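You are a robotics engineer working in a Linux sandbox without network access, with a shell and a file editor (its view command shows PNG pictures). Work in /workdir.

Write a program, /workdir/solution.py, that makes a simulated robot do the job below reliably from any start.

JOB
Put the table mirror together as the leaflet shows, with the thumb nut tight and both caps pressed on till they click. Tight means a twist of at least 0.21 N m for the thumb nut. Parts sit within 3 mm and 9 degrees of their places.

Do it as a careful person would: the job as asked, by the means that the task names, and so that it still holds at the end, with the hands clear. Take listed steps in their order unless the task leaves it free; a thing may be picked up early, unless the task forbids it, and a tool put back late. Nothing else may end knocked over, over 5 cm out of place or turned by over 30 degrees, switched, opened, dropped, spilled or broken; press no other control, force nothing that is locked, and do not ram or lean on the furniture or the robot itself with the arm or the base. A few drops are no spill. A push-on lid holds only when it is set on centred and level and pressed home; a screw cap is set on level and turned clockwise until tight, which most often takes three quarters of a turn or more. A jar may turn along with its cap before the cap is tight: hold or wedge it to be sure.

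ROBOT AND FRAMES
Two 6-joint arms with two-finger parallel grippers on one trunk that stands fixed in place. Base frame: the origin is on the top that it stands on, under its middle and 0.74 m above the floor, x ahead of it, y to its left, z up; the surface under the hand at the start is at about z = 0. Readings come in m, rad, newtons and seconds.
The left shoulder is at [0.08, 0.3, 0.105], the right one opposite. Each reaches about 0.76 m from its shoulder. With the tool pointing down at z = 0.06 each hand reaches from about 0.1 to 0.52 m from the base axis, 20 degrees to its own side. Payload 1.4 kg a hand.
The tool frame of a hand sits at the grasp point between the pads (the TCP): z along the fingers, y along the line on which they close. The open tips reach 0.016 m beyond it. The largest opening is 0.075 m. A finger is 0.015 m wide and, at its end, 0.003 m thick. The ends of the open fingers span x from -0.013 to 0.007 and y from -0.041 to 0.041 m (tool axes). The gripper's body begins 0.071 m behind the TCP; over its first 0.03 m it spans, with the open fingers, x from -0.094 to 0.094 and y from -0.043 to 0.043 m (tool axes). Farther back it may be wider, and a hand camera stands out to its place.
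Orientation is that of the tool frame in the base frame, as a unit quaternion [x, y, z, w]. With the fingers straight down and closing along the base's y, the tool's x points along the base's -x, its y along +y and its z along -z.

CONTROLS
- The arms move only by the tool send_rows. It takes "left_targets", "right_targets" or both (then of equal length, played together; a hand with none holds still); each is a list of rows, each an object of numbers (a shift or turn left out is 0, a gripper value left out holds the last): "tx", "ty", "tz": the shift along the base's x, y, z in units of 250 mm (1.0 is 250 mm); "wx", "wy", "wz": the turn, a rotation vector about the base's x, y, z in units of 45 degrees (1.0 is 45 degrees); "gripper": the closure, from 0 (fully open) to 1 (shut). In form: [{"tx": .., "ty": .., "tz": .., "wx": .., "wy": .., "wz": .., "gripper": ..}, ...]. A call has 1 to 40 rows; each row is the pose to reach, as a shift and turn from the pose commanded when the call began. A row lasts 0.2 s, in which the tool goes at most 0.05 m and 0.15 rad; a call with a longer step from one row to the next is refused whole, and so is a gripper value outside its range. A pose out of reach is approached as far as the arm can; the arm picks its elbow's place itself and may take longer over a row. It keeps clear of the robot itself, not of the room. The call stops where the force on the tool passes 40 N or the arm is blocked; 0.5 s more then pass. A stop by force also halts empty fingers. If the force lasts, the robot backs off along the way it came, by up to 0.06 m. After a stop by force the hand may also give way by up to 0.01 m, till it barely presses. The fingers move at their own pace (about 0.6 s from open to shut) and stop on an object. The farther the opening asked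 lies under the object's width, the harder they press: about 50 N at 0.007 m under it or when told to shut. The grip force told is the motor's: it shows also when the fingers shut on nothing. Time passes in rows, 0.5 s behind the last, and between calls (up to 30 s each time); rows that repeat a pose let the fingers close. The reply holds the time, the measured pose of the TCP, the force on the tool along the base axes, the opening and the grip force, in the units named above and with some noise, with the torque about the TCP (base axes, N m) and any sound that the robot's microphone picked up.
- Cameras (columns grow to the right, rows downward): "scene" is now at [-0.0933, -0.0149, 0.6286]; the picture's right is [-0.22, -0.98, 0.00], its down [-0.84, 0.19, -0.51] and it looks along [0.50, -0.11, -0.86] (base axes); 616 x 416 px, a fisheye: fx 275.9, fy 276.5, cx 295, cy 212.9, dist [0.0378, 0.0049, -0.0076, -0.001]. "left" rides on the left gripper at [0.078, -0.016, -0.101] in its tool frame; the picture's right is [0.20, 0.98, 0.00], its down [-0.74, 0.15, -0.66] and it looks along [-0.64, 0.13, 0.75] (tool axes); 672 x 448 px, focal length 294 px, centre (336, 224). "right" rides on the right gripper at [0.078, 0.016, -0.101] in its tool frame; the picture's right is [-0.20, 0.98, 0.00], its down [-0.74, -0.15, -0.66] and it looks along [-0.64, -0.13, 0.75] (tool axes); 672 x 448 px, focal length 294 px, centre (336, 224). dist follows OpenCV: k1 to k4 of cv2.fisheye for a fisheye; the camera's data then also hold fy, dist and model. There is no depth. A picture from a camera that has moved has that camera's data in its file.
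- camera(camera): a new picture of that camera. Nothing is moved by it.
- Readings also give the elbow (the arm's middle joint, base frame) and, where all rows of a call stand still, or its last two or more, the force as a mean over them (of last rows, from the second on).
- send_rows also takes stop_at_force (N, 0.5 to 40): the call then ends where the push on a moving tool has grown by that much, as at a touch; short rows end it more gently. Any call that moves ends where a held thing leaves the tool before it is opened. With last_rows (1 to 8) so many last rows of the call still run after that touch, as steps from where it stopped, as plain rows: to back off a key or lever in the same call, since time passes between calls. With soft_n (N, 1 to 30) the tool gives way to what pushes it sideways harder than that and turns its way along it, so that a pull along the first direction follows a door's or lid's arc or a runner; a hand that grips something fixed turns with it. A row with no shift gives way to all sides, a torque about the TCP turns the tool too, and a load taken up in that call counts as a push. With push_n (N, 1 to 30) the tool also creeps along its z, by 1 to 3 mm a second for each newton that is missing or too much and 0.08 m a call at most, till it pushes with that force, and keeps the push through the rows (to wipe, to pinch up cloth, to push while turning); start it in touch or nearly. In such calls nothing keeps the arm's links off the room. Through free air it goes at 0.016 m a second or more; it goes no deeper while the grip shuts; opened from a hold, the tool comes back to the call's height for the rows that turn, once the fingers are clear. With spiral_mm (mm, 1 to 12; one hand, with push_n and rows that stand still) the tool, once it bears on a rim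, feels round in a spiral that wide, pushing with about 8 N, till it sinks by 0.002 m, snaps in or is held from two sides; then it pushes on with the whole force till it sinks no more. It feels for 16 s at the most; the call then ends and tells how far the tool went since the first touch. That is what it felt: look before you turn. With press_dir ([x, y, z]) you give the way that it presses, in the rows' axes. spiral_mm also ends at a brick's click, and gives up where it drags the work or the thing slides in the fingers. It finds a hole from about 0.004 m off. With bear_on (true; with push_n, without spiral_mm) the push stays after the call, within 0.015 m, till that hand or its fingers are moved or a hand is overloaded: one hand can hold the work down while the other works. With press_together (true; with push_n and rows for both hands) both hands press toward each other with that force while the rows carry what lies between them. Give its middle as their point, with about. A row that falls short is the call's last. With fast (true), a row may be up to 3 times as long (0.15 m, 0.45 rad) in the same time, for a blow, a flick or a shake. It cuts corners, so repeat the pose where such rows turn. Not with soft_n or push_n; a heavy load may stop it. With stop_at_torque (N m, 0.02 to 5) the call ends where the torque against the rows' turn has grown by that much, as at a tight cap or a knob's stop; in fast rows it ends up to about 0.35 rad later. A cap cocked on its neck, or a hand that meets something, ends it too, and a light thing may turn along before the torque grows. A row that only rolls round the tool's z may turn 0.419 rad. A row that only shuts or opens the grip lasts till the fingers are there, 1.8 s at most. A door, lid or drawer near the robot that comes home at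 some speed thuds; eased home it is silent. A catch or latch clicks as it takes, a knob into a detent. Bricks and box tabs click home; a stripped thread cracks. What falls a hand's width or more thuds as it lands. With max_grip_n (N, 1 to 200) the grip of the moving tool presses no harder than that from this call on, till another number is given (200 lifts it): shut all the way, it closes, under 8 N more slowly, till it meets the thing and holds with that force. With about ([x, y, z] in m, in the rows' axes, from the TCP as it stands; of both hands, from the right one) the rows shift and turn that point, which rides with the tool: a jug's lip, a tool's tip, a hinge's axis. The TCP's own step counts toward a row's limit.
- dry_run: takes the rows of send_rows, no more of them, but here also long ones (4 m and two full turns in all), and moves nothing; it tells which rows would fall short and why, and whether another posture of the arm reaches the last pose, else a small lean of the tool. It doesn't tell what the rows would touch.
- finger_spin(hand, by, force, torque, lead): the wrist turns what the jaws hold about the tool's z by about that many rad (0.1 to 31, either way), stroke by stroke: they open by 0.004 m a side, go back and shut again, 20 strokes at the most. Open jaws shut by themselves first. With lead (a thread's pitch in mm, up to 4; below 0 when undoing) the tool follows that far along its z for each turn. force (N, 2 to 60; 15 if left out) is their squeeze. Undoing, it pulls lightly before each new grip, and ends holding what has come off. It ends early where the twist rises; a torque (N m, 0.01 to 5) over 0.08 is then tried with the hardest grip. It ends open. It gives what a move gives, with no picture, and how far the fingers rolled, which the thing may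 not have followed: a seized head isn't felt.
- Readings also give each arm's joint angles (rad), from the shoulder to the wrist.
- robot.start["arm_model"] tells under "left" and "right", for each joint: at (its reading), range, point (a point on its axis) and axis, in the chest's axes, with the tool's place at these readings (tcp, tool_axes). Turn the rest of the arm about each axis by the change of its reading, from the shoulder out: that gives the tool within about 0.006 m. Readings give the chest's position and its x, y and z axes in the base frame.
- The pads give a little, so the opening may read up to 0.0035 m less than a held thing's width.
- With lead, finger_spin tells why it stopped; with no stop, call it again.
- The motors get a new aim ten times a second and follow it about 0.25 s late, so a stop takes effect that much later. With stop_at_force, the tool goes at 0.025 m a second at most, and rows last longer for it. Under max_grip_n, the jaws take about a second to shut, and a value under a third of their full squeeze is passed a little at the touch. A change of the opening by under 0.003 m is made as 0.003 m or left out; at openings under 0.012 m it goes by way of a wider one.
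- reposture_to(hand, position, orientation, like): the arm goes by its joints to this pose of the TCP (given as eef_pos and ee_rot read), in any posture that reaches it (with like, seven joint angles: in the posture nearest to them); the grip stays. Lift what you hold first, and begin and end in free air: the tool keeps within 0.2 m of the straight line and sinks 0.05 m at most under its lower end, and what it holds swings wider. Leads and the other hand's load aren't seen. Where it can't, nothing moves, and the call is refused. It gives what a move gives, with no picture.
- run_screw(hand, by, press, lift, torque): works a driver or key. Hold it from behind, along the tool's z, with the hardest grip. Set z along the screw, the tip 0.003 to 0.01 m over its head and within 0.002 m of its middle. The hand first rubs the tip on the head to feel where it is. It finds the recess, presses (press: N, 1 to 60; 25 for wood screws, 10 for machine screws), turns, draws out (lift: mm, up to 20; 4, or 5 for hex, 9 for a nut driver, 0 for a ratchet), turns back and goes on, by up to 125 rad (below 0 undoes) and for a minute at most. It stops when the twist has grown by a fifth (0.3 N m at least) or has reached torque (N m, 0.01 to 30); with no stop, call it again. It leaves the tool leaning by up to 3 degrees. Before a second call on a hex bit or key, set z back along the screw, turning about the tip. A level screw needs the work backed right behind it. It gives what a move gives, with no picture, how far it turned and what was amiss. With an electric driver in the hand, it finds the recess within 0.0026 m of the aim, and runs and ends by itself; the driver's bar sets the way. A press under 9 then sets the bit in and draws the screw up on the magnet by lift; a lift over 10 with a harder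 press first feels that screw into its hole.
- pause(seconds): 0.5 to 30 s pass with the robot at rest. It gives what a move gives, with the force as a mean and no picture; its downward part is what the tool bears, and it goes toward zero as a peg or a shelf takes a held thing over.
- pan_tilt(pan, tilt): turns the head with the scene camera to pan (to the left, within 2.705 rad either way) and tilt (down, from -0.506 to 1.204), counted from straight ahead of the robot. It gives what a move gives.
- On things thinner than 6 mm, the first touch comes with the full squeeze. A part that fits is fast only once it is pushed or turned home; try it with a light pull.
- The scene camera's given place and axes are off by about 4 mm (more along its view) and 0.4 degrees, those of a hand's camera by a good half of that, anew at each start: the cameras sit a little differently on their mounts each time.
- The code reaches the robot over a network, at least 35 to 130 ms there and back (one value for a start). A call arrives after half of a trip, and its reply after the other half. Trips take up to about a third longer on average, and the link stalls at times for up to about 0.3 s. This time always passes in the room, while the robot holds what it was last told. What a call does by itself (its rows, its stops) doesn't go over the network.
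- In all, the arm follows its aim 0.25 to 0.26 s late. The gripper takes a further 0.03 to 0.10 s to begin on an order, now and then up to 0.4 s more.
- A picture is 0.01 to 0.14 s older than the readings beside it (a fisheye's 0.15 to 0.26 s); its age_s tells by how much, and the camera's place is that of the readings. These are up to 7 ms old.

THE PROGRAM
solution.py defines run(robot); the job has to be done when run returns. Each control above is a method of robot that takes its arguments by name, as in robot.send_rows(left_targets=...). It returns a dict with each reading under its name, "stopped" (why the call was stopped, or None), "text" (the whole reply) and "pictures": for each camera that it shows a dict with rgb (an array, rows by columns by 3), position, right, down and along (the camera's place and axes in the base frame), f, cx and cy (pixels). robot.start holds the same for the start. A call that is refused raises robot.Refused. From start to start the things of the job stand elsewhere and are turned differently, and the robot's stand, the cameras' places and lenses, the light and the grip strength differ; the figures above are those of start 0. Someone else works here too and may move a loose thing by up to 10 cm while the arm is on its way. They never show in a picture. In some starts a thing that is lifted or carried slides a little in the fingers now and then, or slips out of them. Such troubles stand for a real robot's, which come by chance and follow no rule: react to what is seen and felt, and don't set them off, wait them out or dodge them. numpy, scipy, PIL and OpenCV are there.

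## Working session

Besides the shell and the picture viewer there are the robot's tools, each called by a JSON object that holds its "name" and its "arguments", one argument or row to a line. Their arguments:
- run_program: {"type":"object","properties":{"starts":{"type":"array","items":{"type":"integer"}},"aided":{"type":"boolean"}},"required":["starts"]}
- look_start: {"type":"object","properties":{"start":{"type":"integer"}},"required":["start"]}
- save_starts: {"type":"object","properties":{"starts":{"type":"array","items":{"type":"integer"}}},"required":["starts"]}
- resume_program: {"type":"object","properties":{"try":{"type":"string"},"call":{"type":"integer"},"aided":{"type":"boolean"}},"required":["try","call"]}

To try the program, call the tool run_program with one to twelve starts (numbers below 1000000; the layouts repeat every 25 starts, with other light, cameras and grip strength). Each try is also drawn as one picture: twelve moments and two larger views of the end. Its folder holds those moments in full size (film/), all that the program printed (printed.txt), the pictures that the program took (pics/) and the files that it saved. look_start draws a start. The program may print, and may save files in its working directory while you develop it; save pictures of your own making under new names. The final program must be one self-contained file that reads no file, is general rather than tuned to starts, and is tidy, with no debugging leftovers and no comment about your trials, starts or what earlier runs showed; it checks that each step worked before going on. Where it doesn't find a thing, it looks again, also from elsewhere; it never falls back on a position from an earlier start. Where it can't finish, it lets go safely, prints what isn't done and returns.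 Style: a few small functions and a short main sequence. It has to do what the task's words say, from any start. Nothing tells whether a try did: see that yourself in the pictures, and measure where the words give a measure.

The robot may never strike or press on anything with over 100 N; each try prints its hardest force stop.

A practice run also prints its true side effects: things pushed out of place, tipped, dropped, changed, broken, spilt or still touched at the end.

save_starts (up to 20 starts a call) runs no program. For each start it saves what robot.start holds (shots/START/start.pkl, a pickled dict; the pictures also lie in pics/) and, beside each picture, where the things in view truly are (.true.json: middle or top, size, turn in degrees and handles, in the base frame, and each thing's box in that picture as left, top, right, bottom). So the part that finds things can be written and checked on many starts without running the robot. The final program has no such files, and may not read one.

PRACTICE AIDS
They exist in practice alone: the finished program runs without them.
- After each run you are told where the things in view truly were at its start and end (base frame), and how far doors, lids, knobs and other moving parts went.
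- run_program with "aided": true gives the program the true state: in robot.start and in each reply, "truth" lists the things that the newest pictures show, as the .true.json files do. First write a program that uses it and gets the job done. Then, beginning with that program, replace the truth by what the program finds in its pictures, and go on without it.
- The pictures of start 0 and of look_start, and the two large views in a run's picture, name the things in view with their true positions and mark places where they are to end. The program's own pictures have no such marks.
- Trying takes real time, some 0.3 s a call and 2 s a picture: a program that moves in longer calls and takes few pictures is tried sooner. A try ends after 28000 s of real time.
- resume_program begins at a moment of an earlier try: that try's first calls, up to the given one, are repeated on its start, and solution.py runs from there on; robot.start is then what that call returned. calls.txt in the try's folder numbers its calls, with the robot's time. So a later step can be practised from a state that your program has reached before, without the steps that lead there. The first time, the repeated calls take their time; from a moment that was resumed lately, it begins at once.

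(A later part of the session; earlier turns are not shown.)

```bash
cd /workdir && cp -r src src_v7 && wc -l src/* && cat src/j_skills.py src/k_main.py
```

```text
    89 src/a_frames.py
   230 src/b_shapes.py
    80 src/c_arm.py
    90 src/d_belief.py
   236 src/e_vision.py
    78 src/f_hand.py
   324 src/g_world.py
   300 src/h_plan.py
   250 src/i_search.py
   380 src/j_skills.py
    79 src/k_main.py
  2136 total
# ---------------------------------------------------------------- handling

EXITS = np.array([(0, 0, -1), (0.6, 0, -0.8), (1, 0, -0.2), (-0.6, 0, -0.8)])
SUNK = {"crossbar": 4, "nut": 9, "cap": 7.8}  # a part is in once it is less than so many mm over its seat; else 5
AIMS = {"cap": (-0.4, -1.8, 1.1, -3)}  # mm toward the mirror at each try: the way in which the camera judges worst
COARSE, FAIR = spread([2.5, 2.5, 2], [2, 2, 3]), spread([1.6, 1.2, 1.2], [1.5, 1.5, 2.5])


def ranked(costs):
    """Where the finite costs are, the lowest first."""
    return np.argsort(costs, None)[:np.isfinite(costs).sum()]


def choices(world, name, costs):
    """Arms and styles of grasp by rising effort; after setbacks, in a somewhat shuffled order."""
    for k in ranked(costs + world.rng.uniform(0, 0.3 * max(world.setbacks - 1, 0), costs.shape))[:30]:
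        yield world.arms[SIDES[k // costs.shape[1]]], k % costs.shape[1]
    raise Trouble(f"the {name} is out of reach")


def clear_way(room, arm, start, end, name):
    """Whether the hand, open for a part, can go straight from one pose to another."""
    return room.free(arm, arm.solve(line(start, end, 0.008)), 0, gape(name), other=PARK).all()


def doorways(world, arm, tool, name):
    """Poses from which the open hand can go straight to a grasp, and to which it can withdraw."""
    room, exits = Room(world, world.poses()), np.r_[EXITS, [tool[2, :3]]]
    doors = tool @ frame(np.vstack([exits * depth for depth in (0.04, 0.055, 0.07, 0.085, 0.1, 0.03)]))
    for margin in (12 * MM, 6 * MM, 2 * MM):
        for door in doors[room.free(arm, arm.solve(doors), margin, [0, gape(name), OPEN], other=PARK)]:
            if clear_way(room, arm, tool, door, name):
                yield door


def way_in(world, arm, name, holds):
    """The easiest of these tool poses in a part's frame to which there is a free way, and its doorway; or None."""
    pose = world.belief.pose(name)
    costs = effort(arm, name, pose, holds, lift_for(world, name), Room(world, world.poses(name)))
    return next(((holds[k], door) for k in ranked(costs) for door in doorways(world, arm, pose @ holds[k], name)), None)


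def withdraw(world, arm, name):
    """Opens the fingers and draws the hand back from a part."""
    world.grip(arm, gape(name))
    tool = world.belief.pose(arm.side)
    world.glide(arm, next(doorways(world, arm, tool, name), tool @ frame(-Z * 0.03)))


def seize(world, arm, name):
    """Shuts the fingers, and makes sure that they have the part."""
    world.grip(arm, 0)
    if not -4 < arm.opening / MM - WIDTH[world.handle(name)] < 5:
        world.unsure.add(name)
        withdraw(world, arm, name)
        raise Trouble(f"the fingers have missed the {name}")


def raised(arm, tool, lift):
    """The pose so far above another, with as much to spare as the arm's reach allows."""
    poses = frame(np.outer(lift + np.array([0, 5, 10, 15]) * MM, Z)) @ tool
    return poses[(arm.room_to_move(arm.solve(poses[1:])) > 0.05).sum()]


def correct(world, arm, goal, strain):
    """Moves the tool a little. Gives how far such moves have added up in vain, and stops before that is a hard push."""
    before = norm(world.offset(arm.side, goal)[:3])
    world.glide(arm, goal)
    strain = (strain + arm.solve(goal) - arm.angles()) * (norm(world.offset(arm.side, goal)[:3]) > 0.75 * before)
    if norm(arm.jacobian(arm.q)[:3] @ strain) > 15 * MM:
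        arm.pressed = strain
        arm.snags.append(arm.angles())
        raise Trouble(f"the {arm.side} hand is blocked")
    return strain


def steer(world, arm, mover, goal, tolerance, *needed):
    """Looks and corrects till the tool or its load is at the goal, a function that gives the pose."""
    strain = np.zeros(6)
    for looks in range(6):
        if arm.held:
            world.unsettle(arm.held, 1)
        world.look(arm, *needed)
        seen = world.belief.pose(mover)
        for attempt in range(6):
            if (abs(world.offset(mover, goal())) < tolerance * (1 + 0.2 * attempt)).all():
                if not attempt or norm(world.offset(mover, seen)[:2]) < looks * tolerance[0]:
                    return
                break
            strain = correct(world, arm, goal() @ world.belief.relate(mover, arm.side)[0], strain)
    raise Trouble(f"the {arm.side} hand does not get to its place")


def reach_for(world, arm, name, holds):
    """Brings the open fingers round a part, in the easiest of these tool poses in its frame."""
    belief = world.belief
    for attempt in range(3):
        way = way_in(world, arm, name, holds)
        if way is None:
            raise Trouble(f"no free way to the {name}")
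        hold, door = way
        if attempt and clear_way(Room(world, world.poses()), arm, belief.pose(arm.side), belief.pose(name) @ hold, name):
            break
        world.approach(arm, arm.solve(door), gape(name))
        world.look(arm, name)
    world.glide(arm, frame(Z * MM) @ belief.pose(name) @ hold)
    steer(world, arm, arm.side, lambda: belief.pose(name) @ hold, FAIR, name)
    return hold


def squaring(name, hold):
    """How a part swings between the closing pads till its flats lie on them."""
    flats = GRASPS[kind(name)][0, :, :3, 1] @ hold[:3, :3]
    turn = np.cross(flats[flats[:, 1].argmax()], Y) * (kind(name) in ("column", "nut", "cap"))
    return PADS @ frame(turn=turn) @ inv(PADS)


def pick(world, name, costs):
    """Takes a part and lifts it clear."""
    belief, styles = world.belief, styles_of(world, name)
    arm, style = next((arm, k) for arm, k in choices(world, name, costs) if way_in(world, arm, name, styles[k]))
    hold, lift = reach_for(world, arm, name, styles[style]), lift_for(world, name)
    world.handled.add(name)
    seize(world, arm, name)
    arm.held, swing = name, squaring(name, hold)
    belief.attach(name, arm.side)
    belief.value[name], hold = swing @ belief.value[name], hold @ inv(swing)
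    belief.loosen(name, spread([0.7, 2, 0.7], [3, 1, 3]), hold)
    belief.insist(name, arm.side, hold, spread([9, 0.2, 9], [0.5, 9, 0.5]))
    world.glide(arm, raised(arm, belief.pose(arm.side), lift), pace=0.008)
    world.unsettle(name, 2)
    world.look(arm, name)
    return arm


def carry_effort(world, arm, poses, lift, room=None):
    """Effort of bringing the held part to these poses as it is held, for each turn that it allows."""
    return effort(arm, arm.held, poses[..., None, :, :], turns(arm.held) @ inv(world.belief.value[arm.held]), lift, room)


def bring(world, arm, pose, lift):
    """Carries the held part to above a pose."""
    costs = carry_effort(world, arm, pose, lift, Room(world, world.poses(arm.held)))
    costs = np.minimum(costs, carry_effort(world, arm, pose, lift) + 2 * BLIND)
    if np.isinf(costs.min()):
        raise Trouble(f"the place for the {arm.held} is out of reach")
    tool = pose @ turns(arm.held)[costs.argmin()] @ inv(world.belief.value[arm.held])
    world.approach(arm, arm.solve(raised(arm, tool, lift)))


def lower(world, arm, goal, way, lag):
    """Lowers the held part bit by bit till it lags so far behind, then eases off."""
    belief, height = world.belief, way + 2 * MM
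    tool = goal @ inv(belief.value[arm.held])
    while height > -2.5 * MM and belief.pose(arm.held)[2, 3] - goal[2, 3] < height + lag:
        height = max(height - (4 if height > way - 5 * MM else 10) * MM, -3 * MM)
        world.glide(arm, frame(Z * height) @ tool, pace=0.004, press=True)
    world.glide(arm, belief.pose(arm.side))


def release(world, arm, parent, pose):
    """Lets go of the held part, which should come to rest at this pose, withdraws and looks at it."""
    name, arm.held = arm.held, None
    world.last_seen[name] = pose[:3, 3]
    if parent:
        world.mount(name, parent, inv(world.belief.pose(parent)) @ pose)
    else:
        world.put(name, pose)
    withdraw(world, arm, name)
    world.look(arm, name)


def set_down(world, arm, spot, rest):
    """Lets go of the held part at one pose on the table, from which it should settle into the other."""
    name = arm.held

    def goal():
        return turned_like(spot, world.belief.pose(name), name)

    bring(world, arm, spot, HOVER)
    steer(world, arm, name, lambda: frame(Z * 8 * MM) @ goal(), COARSE, name)
    lower(world, arm, goal(), 6 * MM, 3 * MM)
    release(world, arm, None, rest)


def insert(world, arm, parent, place, way):
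    """Puts the held part into its place, a function that gives the pose, from so far above."""
    name, bases, sunk = arm.held, world.belief.lineage(parent), SUNK.get(kind(arm.held), 5)
    fine = spread([0.7, 0.7, 1.6], [1, 1, 0.7 * MM / shape_of(name).radius / DEG])

    def goal():
        return turned_like(place() @ frame(X * aim * MM), world.belief.pose(name), name)

    def is_in():
        error = world.offset(name, goal())
        return norm(error[:2]) < 6 * MM and error[2] < sunk * MM and norm(error[3:5]) < 8 * DEG

    bring(world, arm, place(), way + HOVER)
    for aim in AIMS.get(kind(name), (0, 0, 0)):
        world.jostle(0.5)
        steer(world, arm, name, lambda: frame(Z * (way + 3 * MM)) @ goal(), fine, bases[-1], parent, name)
        lower(world, arm, goal(), way, 5 * MM)
        if not is_in():
            if kind(name) != "cap":
                world.command(arm, [{}] * 3, push_n=5, spiral_mm=4, press_dir=[0, 0, -1])
            world.jostle(3)
            world.unsettle(name, 3)
            world.look(arm, bases[-1], parent, name)
        if is_in():
            world.jostle(1)
            return release(world, arm, parent, frame(Z * REST.get(kind(name), 0)) @ place())
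        world.rise(arm, max(way + 4 * MM - world.offset(name, goal())[2], 3 * MM))
    raise Trouble(f"the {name} does not go into its place")


def halfway(world, arm, seats=None):
    """Where to let go of the held part and how it then rests, to be taken on to where these efforts apply."""
    name, room, options = arm.held, Room(world, world.poses(arm.held)), [(np.inf,)]
    ways, spare = RESTS[kind(name)]

    def total(places, loose, rest, room=None):
        onward = efforts(world, name, places @ rest, HOVER, room)
        onward = 0 if seats is None else np.minimum(least(onward + seats), least(onward) + 3 * RELAY)
        return carry_effort(world, arm, places @ loose, HOVER, room).min(-1) + onward

    for (tip, yaw), tilt in itertools.product(ways, sorted({0, spare, -spare}, key=abs)):
        loose, rest = resting(name, tip + tilt, yaw), resting(name, tip, yaw)
        places = spots(world, name, room, np.arange(0, 360 if tip or tilt else 360 / shape_of(name).symmetry, 30), rest)
        places = world.rng.permutation(places[np.isfinite(carry_effort(world, arm, places @ loose, HOVER)).any(-1)])[:600]
        if len(places) and min(option[0] for option in options) > 3 * RELAY:
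            places = places[np.argsort(total(places, loose, rest))[:80]]
            costs = total(places, loose, rest, room) + tip / 90 + abs(tilt) / 15
            options.append((costs.min(), places[costs.argmin()] @ loose, places[costs.argmin()] @ rest))
    cost, *poses = min(options, key=lambda option: option[0])
    if np.isinf(cost):
        raise Trouble(f"no free spot for the {name}")
    return poses


def fetch(world, step):
    """Gets a part into a grasp that suits its seat, setting it down on the way where need be."""
    lift, lean = SEATS[step][3] * MM + HOVER, {"nut": 25, "mirror": 60, "post": 55}.get(kind(step), 48) * DEG
    for _ in range(5):
        room = Room(world, world.poses(step))
        seats = seat_efforts(world, step, seat(world, step), room)
        if np.isinf(seats).all():
            raise Trouble(f"the seat of the {step} is out of reach")
        onward = np.minimum(seats, least(seats) + (np.inf if step == "mirror" else 1.5 * RELAY))
        arm = world.holder() or pick(world, step, pick_efforts(world, step, world.poses(), thorough=True) + onward)
        if step == "mirror" or (-world.belief.value[step][2, 2] > np.cos(lean)
                                and carry_effort(world, arm, seat(world, step), lift, room).min() < least(seats) + 2 * RELAY):
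            return arm
        set_down(world, arm, *halfway(world, arm, seats))
    raise Trouble(f"no grasp of the {step} suits its seat")


# ---------------------------------------------------------------- fastening

TWIST = 0.34  # N m beyond the arm's own friction: safely tight, and well short of stripping the thread
PITCH = 1 * MM / (2 * np.pi)
FINGERTIPS = np.concatenate(grasps("cap", 18, (0, 30, 60), (0, 15, 25, 35, 45), back=6.5)) @ frame(-X * 5 * MM)


def over_nut(world, yaws):
    """Tool poses that hold the nut when it is turned to these angles in the room."""
    middle = world.belief.pose("foot")[:3, 3] + Z * world.belief.value["nut"][2, 3]
    return frame(middle, np.multiply.outer(yaws, Z)) @ GRASPS["nut"][0, 0]


def plan_stroke(world):
    """The arm, the angles at which its clockwise stroke begins and ends, and where its wrist is unrolled."""
    yaws, room, options = np.arange(0, 720, 15) * DEG, Room(world, world.poses("nut")), []
    for side, arm in world.arms.items():
        tools = over_nut(world, yaws)
        costs, rolls = effort(arm, "nut", tools, frame(), HOVER, room), abs(arm.solve(tools)[:, 5])
        for first, count in itertools.product(range(24), (4, 6, 8, 10, 12)):
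            span = slice(first, first + count + 1)
            options.append((costs[span].mean() + rolls[span].min() - 0.1 * count, side,
                            yaws[first + count], yaws[first], yaws[span][rolls[span].argmin()]))
    cost, side, *angles = min(options)
    if np.isinf(cost):
        raise Trouble("no hand can turn the nut")
    return world.arms[side], *angles


def on_flats(world, yaw):
    """The nearest angle at which the pads lie on flats of the nut."""
    return yaw + (unframe(world.belief.pose("nut"))[5] - yaw + 15 * DEG) % (30 * DEG) - 15 * DEG


def swivel(world, arm, start, end, push=0, pace=0.12, **options):
    """Turns the hand about the nut's axis while pushing down. Gives the reply."""
    path = arm.solve(over_nut(world, np.linspace(start, end, 2 + int(abs(end - start) / pace))[1:]))
    return world.follow(arm, [angles + arm.give(angles, push) for angles in path], press=push > 0, **options)


def let_go_of_nut(world, arm, start):
    """Opens the fingers after a turn that began at this angle. Gives the angle at which it ended."""
    belief, near = world.belief, start - np.pi / 2
    yaw = near - world.offset(arm.side, over_nut(world, near))[5]
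    height = max(belief.value["nut"][2, 3] + (yaw - start) * PITCH, seat_on_parent("nut")[2, 3])
    world.mount("nut", "foot", frame(Z * height, Z * (yaw - unframe(belief.pose("foot"))[5])))
    swivel(world, arm, yaw, yaw, opening=gape("nut"))
    belief.loosen("foot", spread([1, 1, 0], [0, 0, 3]))
    world.unsettle("crossbar", 1)
    return yaw


def run_down(world, arm, start, end, wary):
    """Turns the nut till the twist rises, if wary in pieces, as the foot may turn along. Gives whether it rose."""
    push, pace = (8, 0.07) if wary else (4, 0.12)
    swivel(world, arm, start, start, push)
    stops = np.linspace(start, end, 2 + wary * int((start - end) / (30 * DEG)))
    for piece in zip(stops, stops[1:]):
        reply = swivel(world, arm, *piece, push, pace, stop_at_torque=0.2)
        if reply["stopped"] or reply[arm.side + "_moment"][2] > 0.19:
            return True
    return False


def cinch(world, arm, start, yaw):
    """Turns the nut in small steps while feeling the twist. Gives the last angle and whether it is tight."""
    def step(k, push):
        return swivel(world, arm, yaw - 2 * DEG * (k - 1), yaw - 2 * DEG * k, push)[arm.side + "_moment"][2]

    swivel(world, arm, start, yaw + 10 * DEG)
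    friction = np.mean([step(k, 0) for k in range(-4, 1)][1:])
    world.grip(arm, 0)
    for k in range(24):
        twist = step(k, min(6 + 0.6 * k, 14)) - friction
        if twist > TWIST or k > 7 and twist < 0.08:
            break
    return let_go_of_nut(world, arm, yaw), twist > TWIST


def tighten(world):
    """Runs the nut down stroke by stroke, and tightens it."""
    def above_seat():
        return world.offset("nut", seat(world, "nut"))[2]

    arm, first, last, unrolled = plan_stroke(world)
    yaw = on_flats(world, first - 10 * DEG)
    reach_for(world, arm, "nut", inv(world.belief.pose("nut")) @ over_nut(world, np.array([yaw])))
    for stroke in range(int(10 * 2 * np.pi / (first - last))):
        seize(world, arm, "nut")
        stopped = run_down(world, arm, yaw, last, above_seat() < 1.7 * MM)
        yaw, tight = let_go_of_nut(world, arm, yaw), False
        if stopped or stroke % 3 == 0:
            world.look(arm, "foot", "nut")
        if stopped and above_seat() < 3 * MM:
            yaw, tight = cinch(world, arm, yaw, on_flats(world, unrolled + 10 * DEG))
        if tight:
            withdraw(world, arm, "nut")
            return world.look(arm, "foot")
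        end, yaw = yaw, on_flats(world, first - 10 * DEG)
        swivel(world, arm, end, yaw)
    raise Trouble("the nut does not get tight")


def press_home(world, name):
    """Presses a cap down with the shut fingers till it clicks."""
    belief, room = world.belief, Room(world, world.poses(name))
    costs = np.array([effort(arm, name, belief.pose(name), FINGERTIPS, 2 * HOVER, room) for arm in world.arms.values()])
    parked = [[norm(arm.angles() - PARK) < 0.1] for arm in world.arms.values()]
    arm, k = next(choices(world, name, costs + 0.3 * np.array(parked)))
    world.approach(arm, arm.solve(frame(Z * 2 * HOVER) @ belief.pose(name) @ FINGERTIPS[k]), 0)
    steer(world, arm, arm.side, lambda: frame(Z * 5 * MM) @ belief.pose(name) @ FINGERTIPS[k], FAIR, "foot", name)
    touch = belief.pose(name) @ FINGERTIPS[k]
    world.glide(arm, frame(-Z * 2 * MM) @ touch, pace=0.003, press=True)
    for force in range(7, 36, 4):
        if not world.clicked:
            world.follow(arm, [arm.solve(touch) + arm.give(arm.solve(touch), force)], press=True)
    world.follow(arm, [arm.solve(touch)])
    world.rise(arm, 2 * HOVER)
    world.jostle(1)
    if not world.clicked:
        world.unsure.add(name)
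        raise Trouble(f"the {name} has not clicked")


# ---------------------------------------------------------------- the job

def put_away(world):
    """Puts a held part back in its stand or on the table."""
    arm = world.holder()
    if arm and arm.held in STORED:
        stand, pose = STORED[arm.held]
        insert(world, arm, stand, lambda: world.belief.pose(stand) @ pose, DEPTH[stand] * MM)
    elif arm:
        set_down(world, arm, *halfway(world, arm))


def place_foot(world):
    """Stands the foot where the work that is left can be reached, or else that up to the nut."""
    put_away(world)
    steps, poses = [step for step in SEATS if step not in world.done], world.poses()
    site = choose_site(world, steps)
    if site is None and "nut" in steps:
        site = choose_site(world, steps[:steps.index("nut") + 1])
    if site is None or np.allclose(site, poses["foot"]):
        return
    if np.allclose(site[:2, 3], poses["foot"][:2, 3]):
        return world.put("foot", site)
    costs = pick_efforts(world, "foot", poses) + pick_efforts(world, "foot", {**poses, "foot": site})
    set_down(world, pick(world, "foot", costs), site, site)


def is_seated(world, step):
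    """Whether a part sits on its seat, but for the way that fastening takes it down."""
    above, upright = world.offset(step, seat(world, step))[2], world.belief.pose(step)[2, 2] > np.cos(8 * DEG)
    return (world.belief.parent[step] == SEATS[step][0] and above < REST.get(kind(step), 0) + 3.5 * MM
            and (upright or step == "mirror"))


def fit_part(world, step):
    """Puts a part on its seat, and fastens it if it is the nut or a cap. One that keeps failing is taken anew."""
    anew = world.setbacks % 3 == 2
    if world.holder() and (anew or world.holder().held != step):
        put_away(world)
    if not is_seated(world, step) or anew and kind(step) == "cap":
        insert(world, fetch(world, step), SEATS[step][0], lambda: seat(world, step), SEATS[step][3] * MM)
    if not is_seated(world, step):
        raise Trouble(f"the {step} does not sit right")
    if step == "nut":
        tighten(world)
    if kind(step) == "cap" and not world.clicked:
        press_home(world, step)


def assemble(world):
    """Does the leaflet's steps in turn, looking round before each and trying again after a setback."""
    for _ in range(40):
        left = [step for step in STEPS if step not in world.done]
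        if not left or world.setbacks > 5:
            return
        try:
            search(world)
            step = next(step for step in STEPS if step not in world.done)
            if step == "foot" or step in ("column", "post 1", "mirror") and not world.holder() and not is_seated(world, step):
                place_foot(world)
            if step != "foot":
                fit_part(world, step)
            world.done.add(step)
            world.setbacks, world.clicked, world.guesses = 0, False, []
            print(f"done: {step}")
        except (Trouble, world.robot.Refused) as trouble:
            world.setbacks += 1
            print(f"setback: {trouble}")


def run(robot):
    world = World(robot)
    for stage in (wake_up, survey, assemble, put_away, World.park):
        try:
            stage(world)
        except (Trouble, robot.Refused) as trouble:
            print(f"setback: {trouble}")
    left = [step for step in STEPS if step not in world.done]
    print("not done: " + ", ".join(left) if left else "the mirror is assembled")
```

```bash
cd /workdir && cat src/a_frames.py src/b_shapes.py src/c_arm.py src/d_belief.py
```

```text
"""Puts the table mirror together as its leaflet shows.

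The parts are found by colour and then measured by fitting their edges to the pictures. One Kalman
filter holds the parts' poses together with the errors of the arms and cameras, so that a held part
can be steered onto its seat. Lengths are in metres, except where a shape or table says millimetres.
"""
import collections
import functools
import itertools
import re

import cv2
import numpy as np
from scipy.spatial import ConvexHull
from scipy.spatial.distance import cdist
from scipy.spatial.transform import Rotation

MM, DEG = 1e-3, np.pi / 180
X, Y, Z = np.eye(3)
SIDES = ("left", "right")
inv, norm = np.linalg.inv, np.linalg.norm


class Trouble(Exception):
    """A step did not work out."""


# ---------------------------------------------------------------- frames

def frame(shift=(0, 0, 0), turn=(0, 0, 0)):
    """4 x 4 pose(s) from shift(s) and rotation vector(s)."""
    shift, turn = np.broadcast_arrays(np.asarray(shift, float), np.asarray(turn, float))
    pose = np.zeros(shift.shape[:-1] + (4, 4))
    pose[..., :3, :3] = Rotation.from_rotvec(turn.reshape(-1, 3).copy()).as_matrix().reshape(shift.shape + (3,))
    pose[..., :3, 3], pose[..., 3, 3] = shift, 1
    return pose


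def spin(angle, axis=Z):
    return frame(turn=np.multiply.outer(angle, axis))


def from_axes(origin, axes):
    return frame(origin, Rotation.from_matrix(np.transpose(axes)).as_rotvec())


def camera_pose(picture):
    return from_axes(picture["position"], [picture["right"], picture["down"], picture["along"]])


def unframe(pose):
    """Shift and rotation vector of a pose, as six numbers."""
    return np.r_[pose[:3, 3], Rotation.from_matrix(pose[:3, :3]).as_rotvec()]


def carry(pose, points):
    """Points moved by a pose, or by each of a stack of poses."""
    return points @ np.swapaxes(pose[..., :3, :3], -1, -2) + pose[..., None, :3, 3]


def level(pose):
    """The room's axes at a pose's origin, as seen from that pose."""
    return inv(pose) @ frame(pose[:3, 3])


def line(start, end, pace):
    """Poses from just after the start to the end, at most this far apart."""
    step = unframe(inv(start) @ end)
    shares = np.linspace(0, 1, 2 + int(max(norm(step[:3]) / pace, norm(step[3:]) / 0.13)))[1:, None]
    return start @ frame(shares * step[:3], shares * step[3:])


def adjoint(pose):
    """Turns a small motion given in the pose's own frame into one in the outer frame."""
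    turn = pose[:3, :3]
    return np.block([[turn, np.cross(pose[:3, 3], turn.T).T], [np.zeros((3, 3)), turn]])


def covariance(sigma, along):
    """The covariance of a small motion whose standard deviations refer to the axes of a pose."""
    effect = adjoint(along) * sigma
    return effect @ effect.T


def spread(shift_mm, turn_deg):
    """Six standard deviations from one or three for the shift and one or three for the turn."""
    return np.r_[np.ones(3) * shift_mm * MM, np.ones(3) * turn_deg * DEG]


# ---------------------------------------------------------------- shapes (millimetres)

def square(a, b, z, x=0, y=0):
    return np.array([[x + a, y + b, z], [x - a, y + b, z], [x - a, y - b, z], [x + a, y - b, z]], float)


def ring(a, z, corners=12, b=None):
    angle = np.arange(corners) * 2 * np.pi / corners
    return np.c_[a * np.cos(angle), (b or a) * np.sin(angle), np.full(corners, z)]


def skin(corners, spacing):
    """Points about this far apart all over the convex hull of the corners."""
    points = []
    for a, b, c in corners[ConvexHull(corners).simplices]:
        steps = np.linspace(0, 1, int(max(norm(b - a), norm(c - a), norm(c - b)) / spacing) + 2)
        s, t = np.meshgrid(steps, steps)
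        points.append((a + s[..., None] * (b - a) + t[..., None] * (c - a))[s + t < 1.001])
    points = np.vstack([corners] + points)
    return points[np.unique(np.round(points / spacing), axis=0, return_index=True)[1]]


class Shape:
    """Edges to look for in pictures, and convex solids that hide things and stand in the way."""

    def __init__(self, colour=None, symmetry=2):
        self.colour, self.symmetry = colour, symmetry
        self.edges, self.faces = np.zeros((0, 2, 3)), np.zeros((0, 2, 3))
        self.painted, self.stress = np.zeros(0, bool), np.zeros(0)
        self.solids, self.points, self.paint = [], np.zeros((0, 3)), np.zeros((0, 3))

    def hull(self):
        corners = self.paint[ConvexHull(self.paint.round(4), qhull_options="QJ").vertices]
        return corners[::len(corners) // 60 + 1]

    @property
    def radius(self):
        return norm(self.paint[:, :2], axis=1).max()

    @property
    def height(self):
        return np.ptp(self.points[:, 2])

    @property
    def grain(self):
        """How finely the thing's place is searched."""
        return max(4 * MM, self.radius / 12)

    def lines(self, starts, ends, faces=0, painted=True):
        """Edges; one with the normals of two faces shows only where it is the outline."""
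        edges = np.stack([starts, ends], 1) * MM
        self.edges = np.r_[self.edges, edges]
        self.faces = np.r_[self.faces, np.zeros_like(edges) + faces]
        self.painted, self.stress = np.r_[self.painted, [painted] * len(edges)], np.r_[self.stress, [0] * len(edges)]
        return self

    def stressed(self, corners, stress):
        """A loop that counts so much toward telling the thing, though it is not its outline."""
        self.loop(corners).stress[-len(corners):] = stress
        return self

    def loop(self, corners, faces=0, painted=True):
        return self.lines(corners, np.roll(corners, -1, 0), faces, painted)

    def solid(self, corners, painted=True):
        corners = np.reshape(corners, (-1, 3)) * MM
        planes = np.unique(ConvexHull(corners).equations.round(6), axis=0)
        self.solids.append((planes, corners))
        points = skin(corners, 3 * MM)
        self.points = np.r_[self.points, points]
        self.paint = np.r_[self.paint, points] if painted else self.paint
        return self

    def loft(self, loops, rounded=False, rims=None, solid=True, painted=True):
        """A body through a stack of loops; of a rounded one, only the listed rims are sharp."""
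        loops = np.array(loops, float)
        sides = np.cross(np.roll(loops[:-1], -1, 1) - loops[:-1], loops[1:] - loops[:-1])
        lid = np.cross(loops[0], np.roll(loops[0], -1, 0)).sum(0) + 0 * sides[:1]
        normals = np.r_[-lid, sides, lid]
        for k, loop in enumerate(loops):
            self.loop(loop, 0 if rims is None or k in rims else np.stack(normals[k:k + 2], 1), painted)
            if k:
                self.lines(loops[k - 1], loop, np.stack([np.roll(normals[k], 1, 0), normals[k]], 1) * rounded, painted)
        return self.solid(loops, painted) if solid else self

    def box(self, a, b, bottom, top, x=0, y=0, painted=True):
        return self.loft([square(a, b, bottom, x, y), square(a, b, top, x, y)], painted=painted)


def foot_shape():
    profile = (0.985, 0), (1, 7.2), (0.985, 9.2), (0.6, 13.8), (0.1, 15.7)
    shape = Shape("orange").loft([ring(71.3 * k, z, 48, 55 * k) for k, z in profile], True, [0])
    shape.loft([ring(5, 15.7, 16), ring(5, 64.5, 16)], True, painted=False)
    shape.box(3.6, 3.6, 64.5, 74.5, painted=False)
    return shape.loft([ring(2.9, 74.5), ring(2.9, 86), ring(1.9, 87)], True, [], painted=False)


def crossbar_shape():
    shape = Shape("orange").box(68.5, 11.5, 0, 9.5).loop(square(3.8, 3.8, 9.5))
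    for x in (-80, 80):
        shape.box(11.5, 11.5, 0, 31.5, x).loop(square(8.6, 8.6, 31.5, x))
    return shape


def nut_shape():
    """The nut's sides mirror the table, so it is told by its ends and its hole."""
    shape = Shape("grey", 12).loft([ring(15, 3), ring(15, 15)], True).loft([ring(8, 0), ring(8, 3)], True, painted=False)
    shape.stress[12:24] = 1
    shape.paint = shape.paint[abs(shape.paint[:, 2] - 9 * MM) > 4.5 * MM]
    return shape.stressed(ring(3, 15), 6).stressed(ring(3, 0), 6)


def fork(shape, x, length, width, bottom, floor, top):
    """Adds an upright with a bevelled slot along x."""
    prong = np.array([(width, bottom), (width, top), (4.8, top), (3.3, top - 1.5), (3.3, floor)])
    ends = x - length, x + length
    shape.loft([np.c_[np.full(10, end), np.r_[prong, prong[::-1] * [-1, 1]]] for end in ends], solid=False)
    for sign in (-1, 1):
        shape.solid([np.c_[np.full(5, end), prong * [sign, 1]] for end in ends])
    return shape.solid([square(length, width, z, x) for z in (bottom, floor)])


def mirror_shape():
    def circle(radius, y):
        return ring(radius, y, 48)[:, [0, 2, 1]]
    shape = Shape("orange")
    shape.loft([circle(66.3, -6.3), circle(67.3, -5.3), circle(67.3, 5.3), circle(66.3, 6.3)], True, [])
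    shape.paint = shape.paint[norm(shape.paint[:, ::2], axis=1) > 61 * MM]
    tab = np.array([(3, 4), (2, 5), (-2, 5), (-3, 4), (-3, -4), (-2, -5), (2, -5), (3, -4)])
    for sign in (-1, 1):
        shape.loop(circle(60, 6.3 * sign)).loft([np.c_[np.full(8, x * sign), tab] for x in (71, 87)], painted=False)
        shape.solid([ring(6, x * sign)[:, ::-1] for x in (66, 70)], painted=False)
    return shape


def holder_shape():
    shape = Shape("wood").box(60, 22, 0, 7)
    for x in (-33, 33):
        shape.box(13.5, 13.5, 7, 25.5, x)
    return shape


def rack_shape():
    shape = Shape("wood").box(100, 22, 0, 7)
    for x in (-80, 80):
        fork(shape, x, 6, 8.7, 7, 75, 86)
    return shape


def leaflet_shape():
    front = np.array([[210.4, -96.3, 4.9], [210.4, 54.3, 265.2], [-210.4, 54.3, 265.2], [-210.4, -96.3, 4.9]])
    shape = Shape("paper", 1).loop(front).solid(np.r_[front, square(210.4, 96, 0)])
    shape.paint = shape.paint[shape.paint @ [0, -0.866, 0.5] > 83 * MM]
    return shape


SHAPES = {
    "foot": foot_shape(),
    "column": Shape("cream", 12).loft([ring(13.2, 0), ring(13.2, 50)], True).loop(ring(5.5, 50)),
    "crossbar": crossbar_shape(),
    "nut": nut_shape(),
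    "post": fork(Shape("cream"), 0, 8, 8, 0, 80, 102),
    "mirror": mirror_shape(),
    "cap": Shape("orange", 4).loft([square(11.4, 11.4, 0), square(11.4, 11.4, 13.5), square(8.35, 8.35, 18)])
    .loop(square(8.5, 8.5, 0)),
    "holder": holder_shape(),
    "rack": rack_shape(),
    "leaflet": leaflet_shape(),
}

# Sections of a finger from its tip to its root: z, x of its two edges, y of its two faces.
FINGER = np.array([(14.7, -3, 6.7, 0, 2.2), (8, -11.4, 7, 0, 3.3), (-10, -24.4, 7, 0.5, 6.5), (-22, -33, 7, 1.5, 10.9),
                   (-50, -64, 7, 3, 22.6), (-71, -94, 10, 3, 27), (-88, -94, 10, 3, 27)])
FINGER_LOOPS = np.array([[(a, s, z), (b, s, z), (b, t, z), (a, t, z)] for z, a, b, s, t in FINGER])
OPEN = 74.9 * MM


def finger_shape():
    """One finger with its pad in the plane y = 0."""
    shape = Shape()
    for k in range(len(FINGER) - 1):
        shape.solid(FINGER_LOOPS[k:k + 2])
    return shape


def open_hand_shape():
    """The outline of the open fingers, which tells where the hand's camera truly sits."""
    shape = Shape()
    for line in ([(7, 22.6, -50), (7, 10.9, -22), (7, 6.5, -10), (7, 3.1, 9)],
                 [(6.7, 2.2, 14), (6.7, 0.2, 14)], [(4, 0, 14.7), (-3, 0, 14.7)],
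                 [(-11.4, 0, 8), (-24.4, 0, -10), (-38.5, 0, -30)]):
        for sign in (-1, 1):
            corners = (np.array(line) + Y * OPEN / MM / 2) * [1, sign, 1]
            shape.lines(corners[:-1], corners[1:])
    return shape


SHAPES.update(finger=finger_shape(), hand=open_hand_shape(),
              palm=Shape().box(55, 43, -101, -69, -39),
              stand=Shape().box(37, 105, 0, 12, 57, 297).box(37, 105, 0, 12, 57, -297)
              .solid([ring(58, 0), ring(58, 35), ring(45, 70)]))


def kind(name):
    return name.split()[0]


def shape_of(name):
    return SHAPES[kind(name)]


def turns(name):
    """The turns about its upright axis that leave a thing looking the same."""
    return spin(np.arange(shape_of(name).symmetry) * 2 * np.pi / shape_of(name).symmetry)


def resting(name, tip=0, yaw=0):
    """Pose of a thing that touches the table round the origin, tipped by so many degrees toward a direction."""
    turn = spin(tip * DEG, spin(yaw * DEG)[:3, 1])
    points = carry(turn, shape_of(name).points)
    return frame(-np.r_[(points.min(0) + points.max(0))[:2] / 2, points[:, 2].min()]) @ turn


def turned_like(pose, model, name):
    """The pose, turned as nearly like the model as the thing's symmetry allows."""
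    poses = pose @ turns(name)
    return poses[np.argmax(poses[:, :3, 0] @ model[:3, 0])]


# ---------------------------------------------------------------- arm

class Linkage:
    """Forward and inverse kinematics of one arm, for single postures or stacks of them."""

    SQUARE = np.array([0, 0, 1, 1, 1, 0]) * np.pi / 2  # upper arm upright, tool straight down

    def __init__(self, start, side):
        model = start["arm_model"][side]
        self.used = [j for j, axis in enumerate(model["axis"]) if any(axis)]
        self.zero, self.limits, pivots, axes = (
            np.array(model[key], float)[self.used] for key in ("at", "range", "point", "axis"))
        self.pivots, self.axes = pivots + start["chest position"], axes / norm(axes, axis=1)[:, None]
        self.start_tool = from_axes(np.add(model["tcp"], start["chest position"]), model["tool_axes"])
        links = self.links(self.SQUARE)
        self.pivots = carry(links, self.pivots[:, None])[:, 0]
        self.pivots[:, 1] = self.pivots[0, 1]
        self.pivots[4:] = self.pivots[5, 0], self.pivots[0, 1], self.pivots[4, 2]
        self.axes = np.round(links[:, :3, :3] @ self.axes[..., None])[..., 0]
        self.tool = frame((links[5] @ self.start_tool)[:3, 3], np.pi * Y)
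        self.zero, self.drag = self.SQUARE, np.ones(6)
        self.limits[2, 0] = 0.35  # a little short of the stretched elbow

    def links(self, q):
        """How each link has moved from where it is in the square posture."""
        links = frame(turn=self.axes * (q - self.zero)[..., None])
        links[..., :3, 3] = self.pivots - (links[..., :3, :3] @ self.pivots[..., None])[..., 0]
        for j in range(1, 6):
            links[..., j, :, :] = links[..., j - 1, :, :] @ links[..., j, :, :]
        return links

    def forward(self, q):
        return self.links(q)[..., 5, :, :] @ self.tool

    def inverse(self, tool):
        """Joint angles for tool pose(s); beyond reach they lie outside the joints' ranges."""
        moved = tool @ inv(self.tool)
        wrist = carry(moved, self.pivots[5:])[..., 0, :] - self.pivots[0]
        heading = np.arctan2(wrist[..., 1], wrist[..., 0])
        m = spin(-heading) @ moved
        pitch = np.arctan2(m[..., 0, 2], m[..., 2, 2])
        in_plane = (self.pivots - self.pivots[0]) @ [1j, 0, 1]
        upper, fore, drop = np.diff(in_plane[1:5])
        span = wrist[..., 2] + 1j * norm(wrist[..., :2], axis=-1) - drop * np.exp(1j * pitch) - in_plane[1]
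        cosine = (abs(span) ** 2 - abs(upper) ** 2 - abs(fore) ** 2) / (2 * abs(upper * fore))
        elbow = np.arccos(np.clip(cosine, -1, 1)) - np.angle(fore / upper)
        shoulder = np.angle(span / (upper + fore * np.exp(1j * elbow)))
        angles = np.stack([heading, shoulder, elbow, pitch - shoulder - elbow,
                           np.arcsin(np.clip(-m[..., 1, 2], -1, 1)), np.arctan2(m[..., 1, 0], m[..., 1, 1])], -1)
        return self.zero + angles * self.axes.sum(1)

    def leeway(self, q):
        return np.minimum(q - self.limits[:, 0], self.limits[:, 1] - q).min(-1)

    def jacobian(self, q):
        """Motion of the tool, in its own frame, for a turn of each joint."""
        links = inv(self.forward(q)) @ self.links(q)
        axes = (links[:, :3, :3] @ self.axes[..., None])[..., 0]
        return np.c_[np.cross(carry(links, self.pivots[:, None])[:, 0], axes), axes].T

    def gravity(self, q):
        """Torque of the arm's own weight about each joint."""
        links, p = self.links(q), self.pivots
        centres = np.array([p[0], (p[1] + p[2]) / 2, (p[2] + p[3]) / 2, p[3], p[4], p[5] - [0.009, 0, 0.076]])
        weights = 9.81 * np.array([0, 1.5, 1, 0.45, 0.4, 0.7])[:, None]
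        centres, pivots = (carry(links, x[:, None])[..., 0, :] for x in (centres, p))
        arms = np.flip(np.cumsum(np.flip(weights * centres, -2), -2), -2) - np.cumsum(weights[::-1], 0)[::-1] * pivots
        return ((links[..., :3, :3] @ self.axes[..., None])[..., 0] * np.cross(arms, -Z)).sum(-1)

    def give(self, q, force):
        """How far beyond a posture the joints must aim for the pads to push down with this force."""
        push = self.forward(q)[2, :3] * -force
        return self.jacobian(q).T @ np.r_[push, np.cross(Z * 8 * MM, push)] / [80, 80, 80, 10, 10, 10]

    def friction(self, q):
        """How far each joint trails its aim."""
        load = np.array([0, 2, 1.5, 8, 0, 0]) * abs(self.gravity(q))
        return self.drag * (np.array([5, 5, 6, 9, 10, 10]) + load) * 1e-3


# ---------------------------------------------------------------- what is where

class Belief:
    """Kalman filter over a tree of frames and the joints' error terms, six numbers each."""

    def __init__(self):
        self.value, self.parent, self.rows, self.arms = {}, {}, {}, {}
        self.cov = np.zeros((0, 0))

    def define(self, name, value, sigma, parent=None):
        """Enters a frame or term anew, with nothing known of it but this."""
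        if name not in self.rows:
            self.rows[name] = slice(len(self.cov), len(self.cov) + 6)
            self.cov = np.pad(self.cov, (0, 6))
        self.value[name], self.parent[name] = value, parent
        self.cov[self.rows[name]] = self.cov[:, self.rows[name]] = 0
        self.loosen(name, sigma)

    def saved(self):
        return dict(self.value), self.cov.copy()

    def loosen(self, name, sigma, along=np.eye(4)):
        """Allows for an unseen motion of a frame, about and along the axes of a pose within it."""
        self.cov[self.rows[name], self.rows[name]] += covariance(sigma, along)

    def fade(self, name, kept, sigma, home=np.eye(4)):
        """Lets a frame drift toward a new random pose within its play."""
        self.value[name] = home @ frame(*np.split(unframe(inv(home) @ self.value[name]) * kept, 2))
        self.cov[self.rows[name]] *= kept
        self.cov[:, self.rows[name]] *= kept
        self.loosen(name, sigma * np.sqrt(1 - kept ** 2))

    def locate(self, name):
        """Pose of a frame in the room, and how it depends on the filter's state."""
        if name is None:
            return np.eye(4), np.zeros((6, len(self.cov)))
        pose, jacobian = self.locate(self.parent[name])
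        if name in self.arms:
            arm = self.arms[name]
            q = arm.q + arm.bend(arm.q)
            tool = arm.forward(q)
            pose, jacobian, joints = pose @ tool, adjoint(inv(tool)) @ jacobian, arm.jacobian(q)
            for term, factor in arm.terms(arm.q):
                jacobian[:, self.rows[term]] += joints * factor
        jacobian = adjoint(inv(self.value[name])) @ jacobian
        jacobian[:, self.rows[name]] += np.eye(6)
        return pose @ self.value[name], jacobian

    def pose(self, name):
        return self.locate(name)[0]

    def relate(self, origin, name):
        """Pose of one frame as seen from another, and how it depends on the state."""
        (a, by_a), (b, by_b) = self.locate(origin), self.locate(name)
        return inv(a) @ b, by_b - adjoint(inv(b) @ a) @ by_a

    def doubt(self, origin, name):
        jacobian = self.relate(origin, name)[1]
        return jacobian @ self.cov @ jacobian.T + 1e-12 * np.eye(6)

    def settle(self, origin, name, pose, information):
        """Takes in a measurement, given the most likely relative pose that follows from it."""
        gain = self.cov @ self.relate(origin, name)[1].T
        doubt = self.doubt(origin, name)
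        for _ in range(3):
            change = gain @ np.linalg.solve(doubt, unframe(inv(self.relate(origin, name)[0]) @ pose))
            for key, rows in self.rows.items():
                value, step = self.value[key], change[rows]
                self.value[key] = value + step if value.ndim == 1 else value @ frame(step[:3], step[3:])
        self.cov -= gain @ np.linalg.solve(np.eye(6) + information @ doubt, information) @ gain.T
        self.cov = (self.cov + self.cov.T) / 2

    def insist(self, origin, name, pose, sigma, along=np.eye(4)):
        """Takes in that one frame has this pose as seen from another."""
        now, doubt, noise = self.relate(origin, name)[0], self.doubt(origin, name), covariance(sigma, along)
        step = doubt @ np.linalg.solve(doubt + noise, unframe(inv(now) @ pose))
        self.settle(origin, name, now @ frame(step[:3], step[3:]), inv(noise))

    def lineage(self, name):
        """A frame and all those that it rides on."""
        return [] if name is None else [name] + self.lineage(self.parent[name])

    def attach(self, name, parent):
        """From now on the frame rides with another parent."""
        pose, jacobian = self.relate(parent, name)
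        change = np.eye(len(self.cov))
        change[self.rows[name]] = jacobian
        self.value[name], self.parent[name], self.cov = pose, parent, change @ self.cov @ change.T
```

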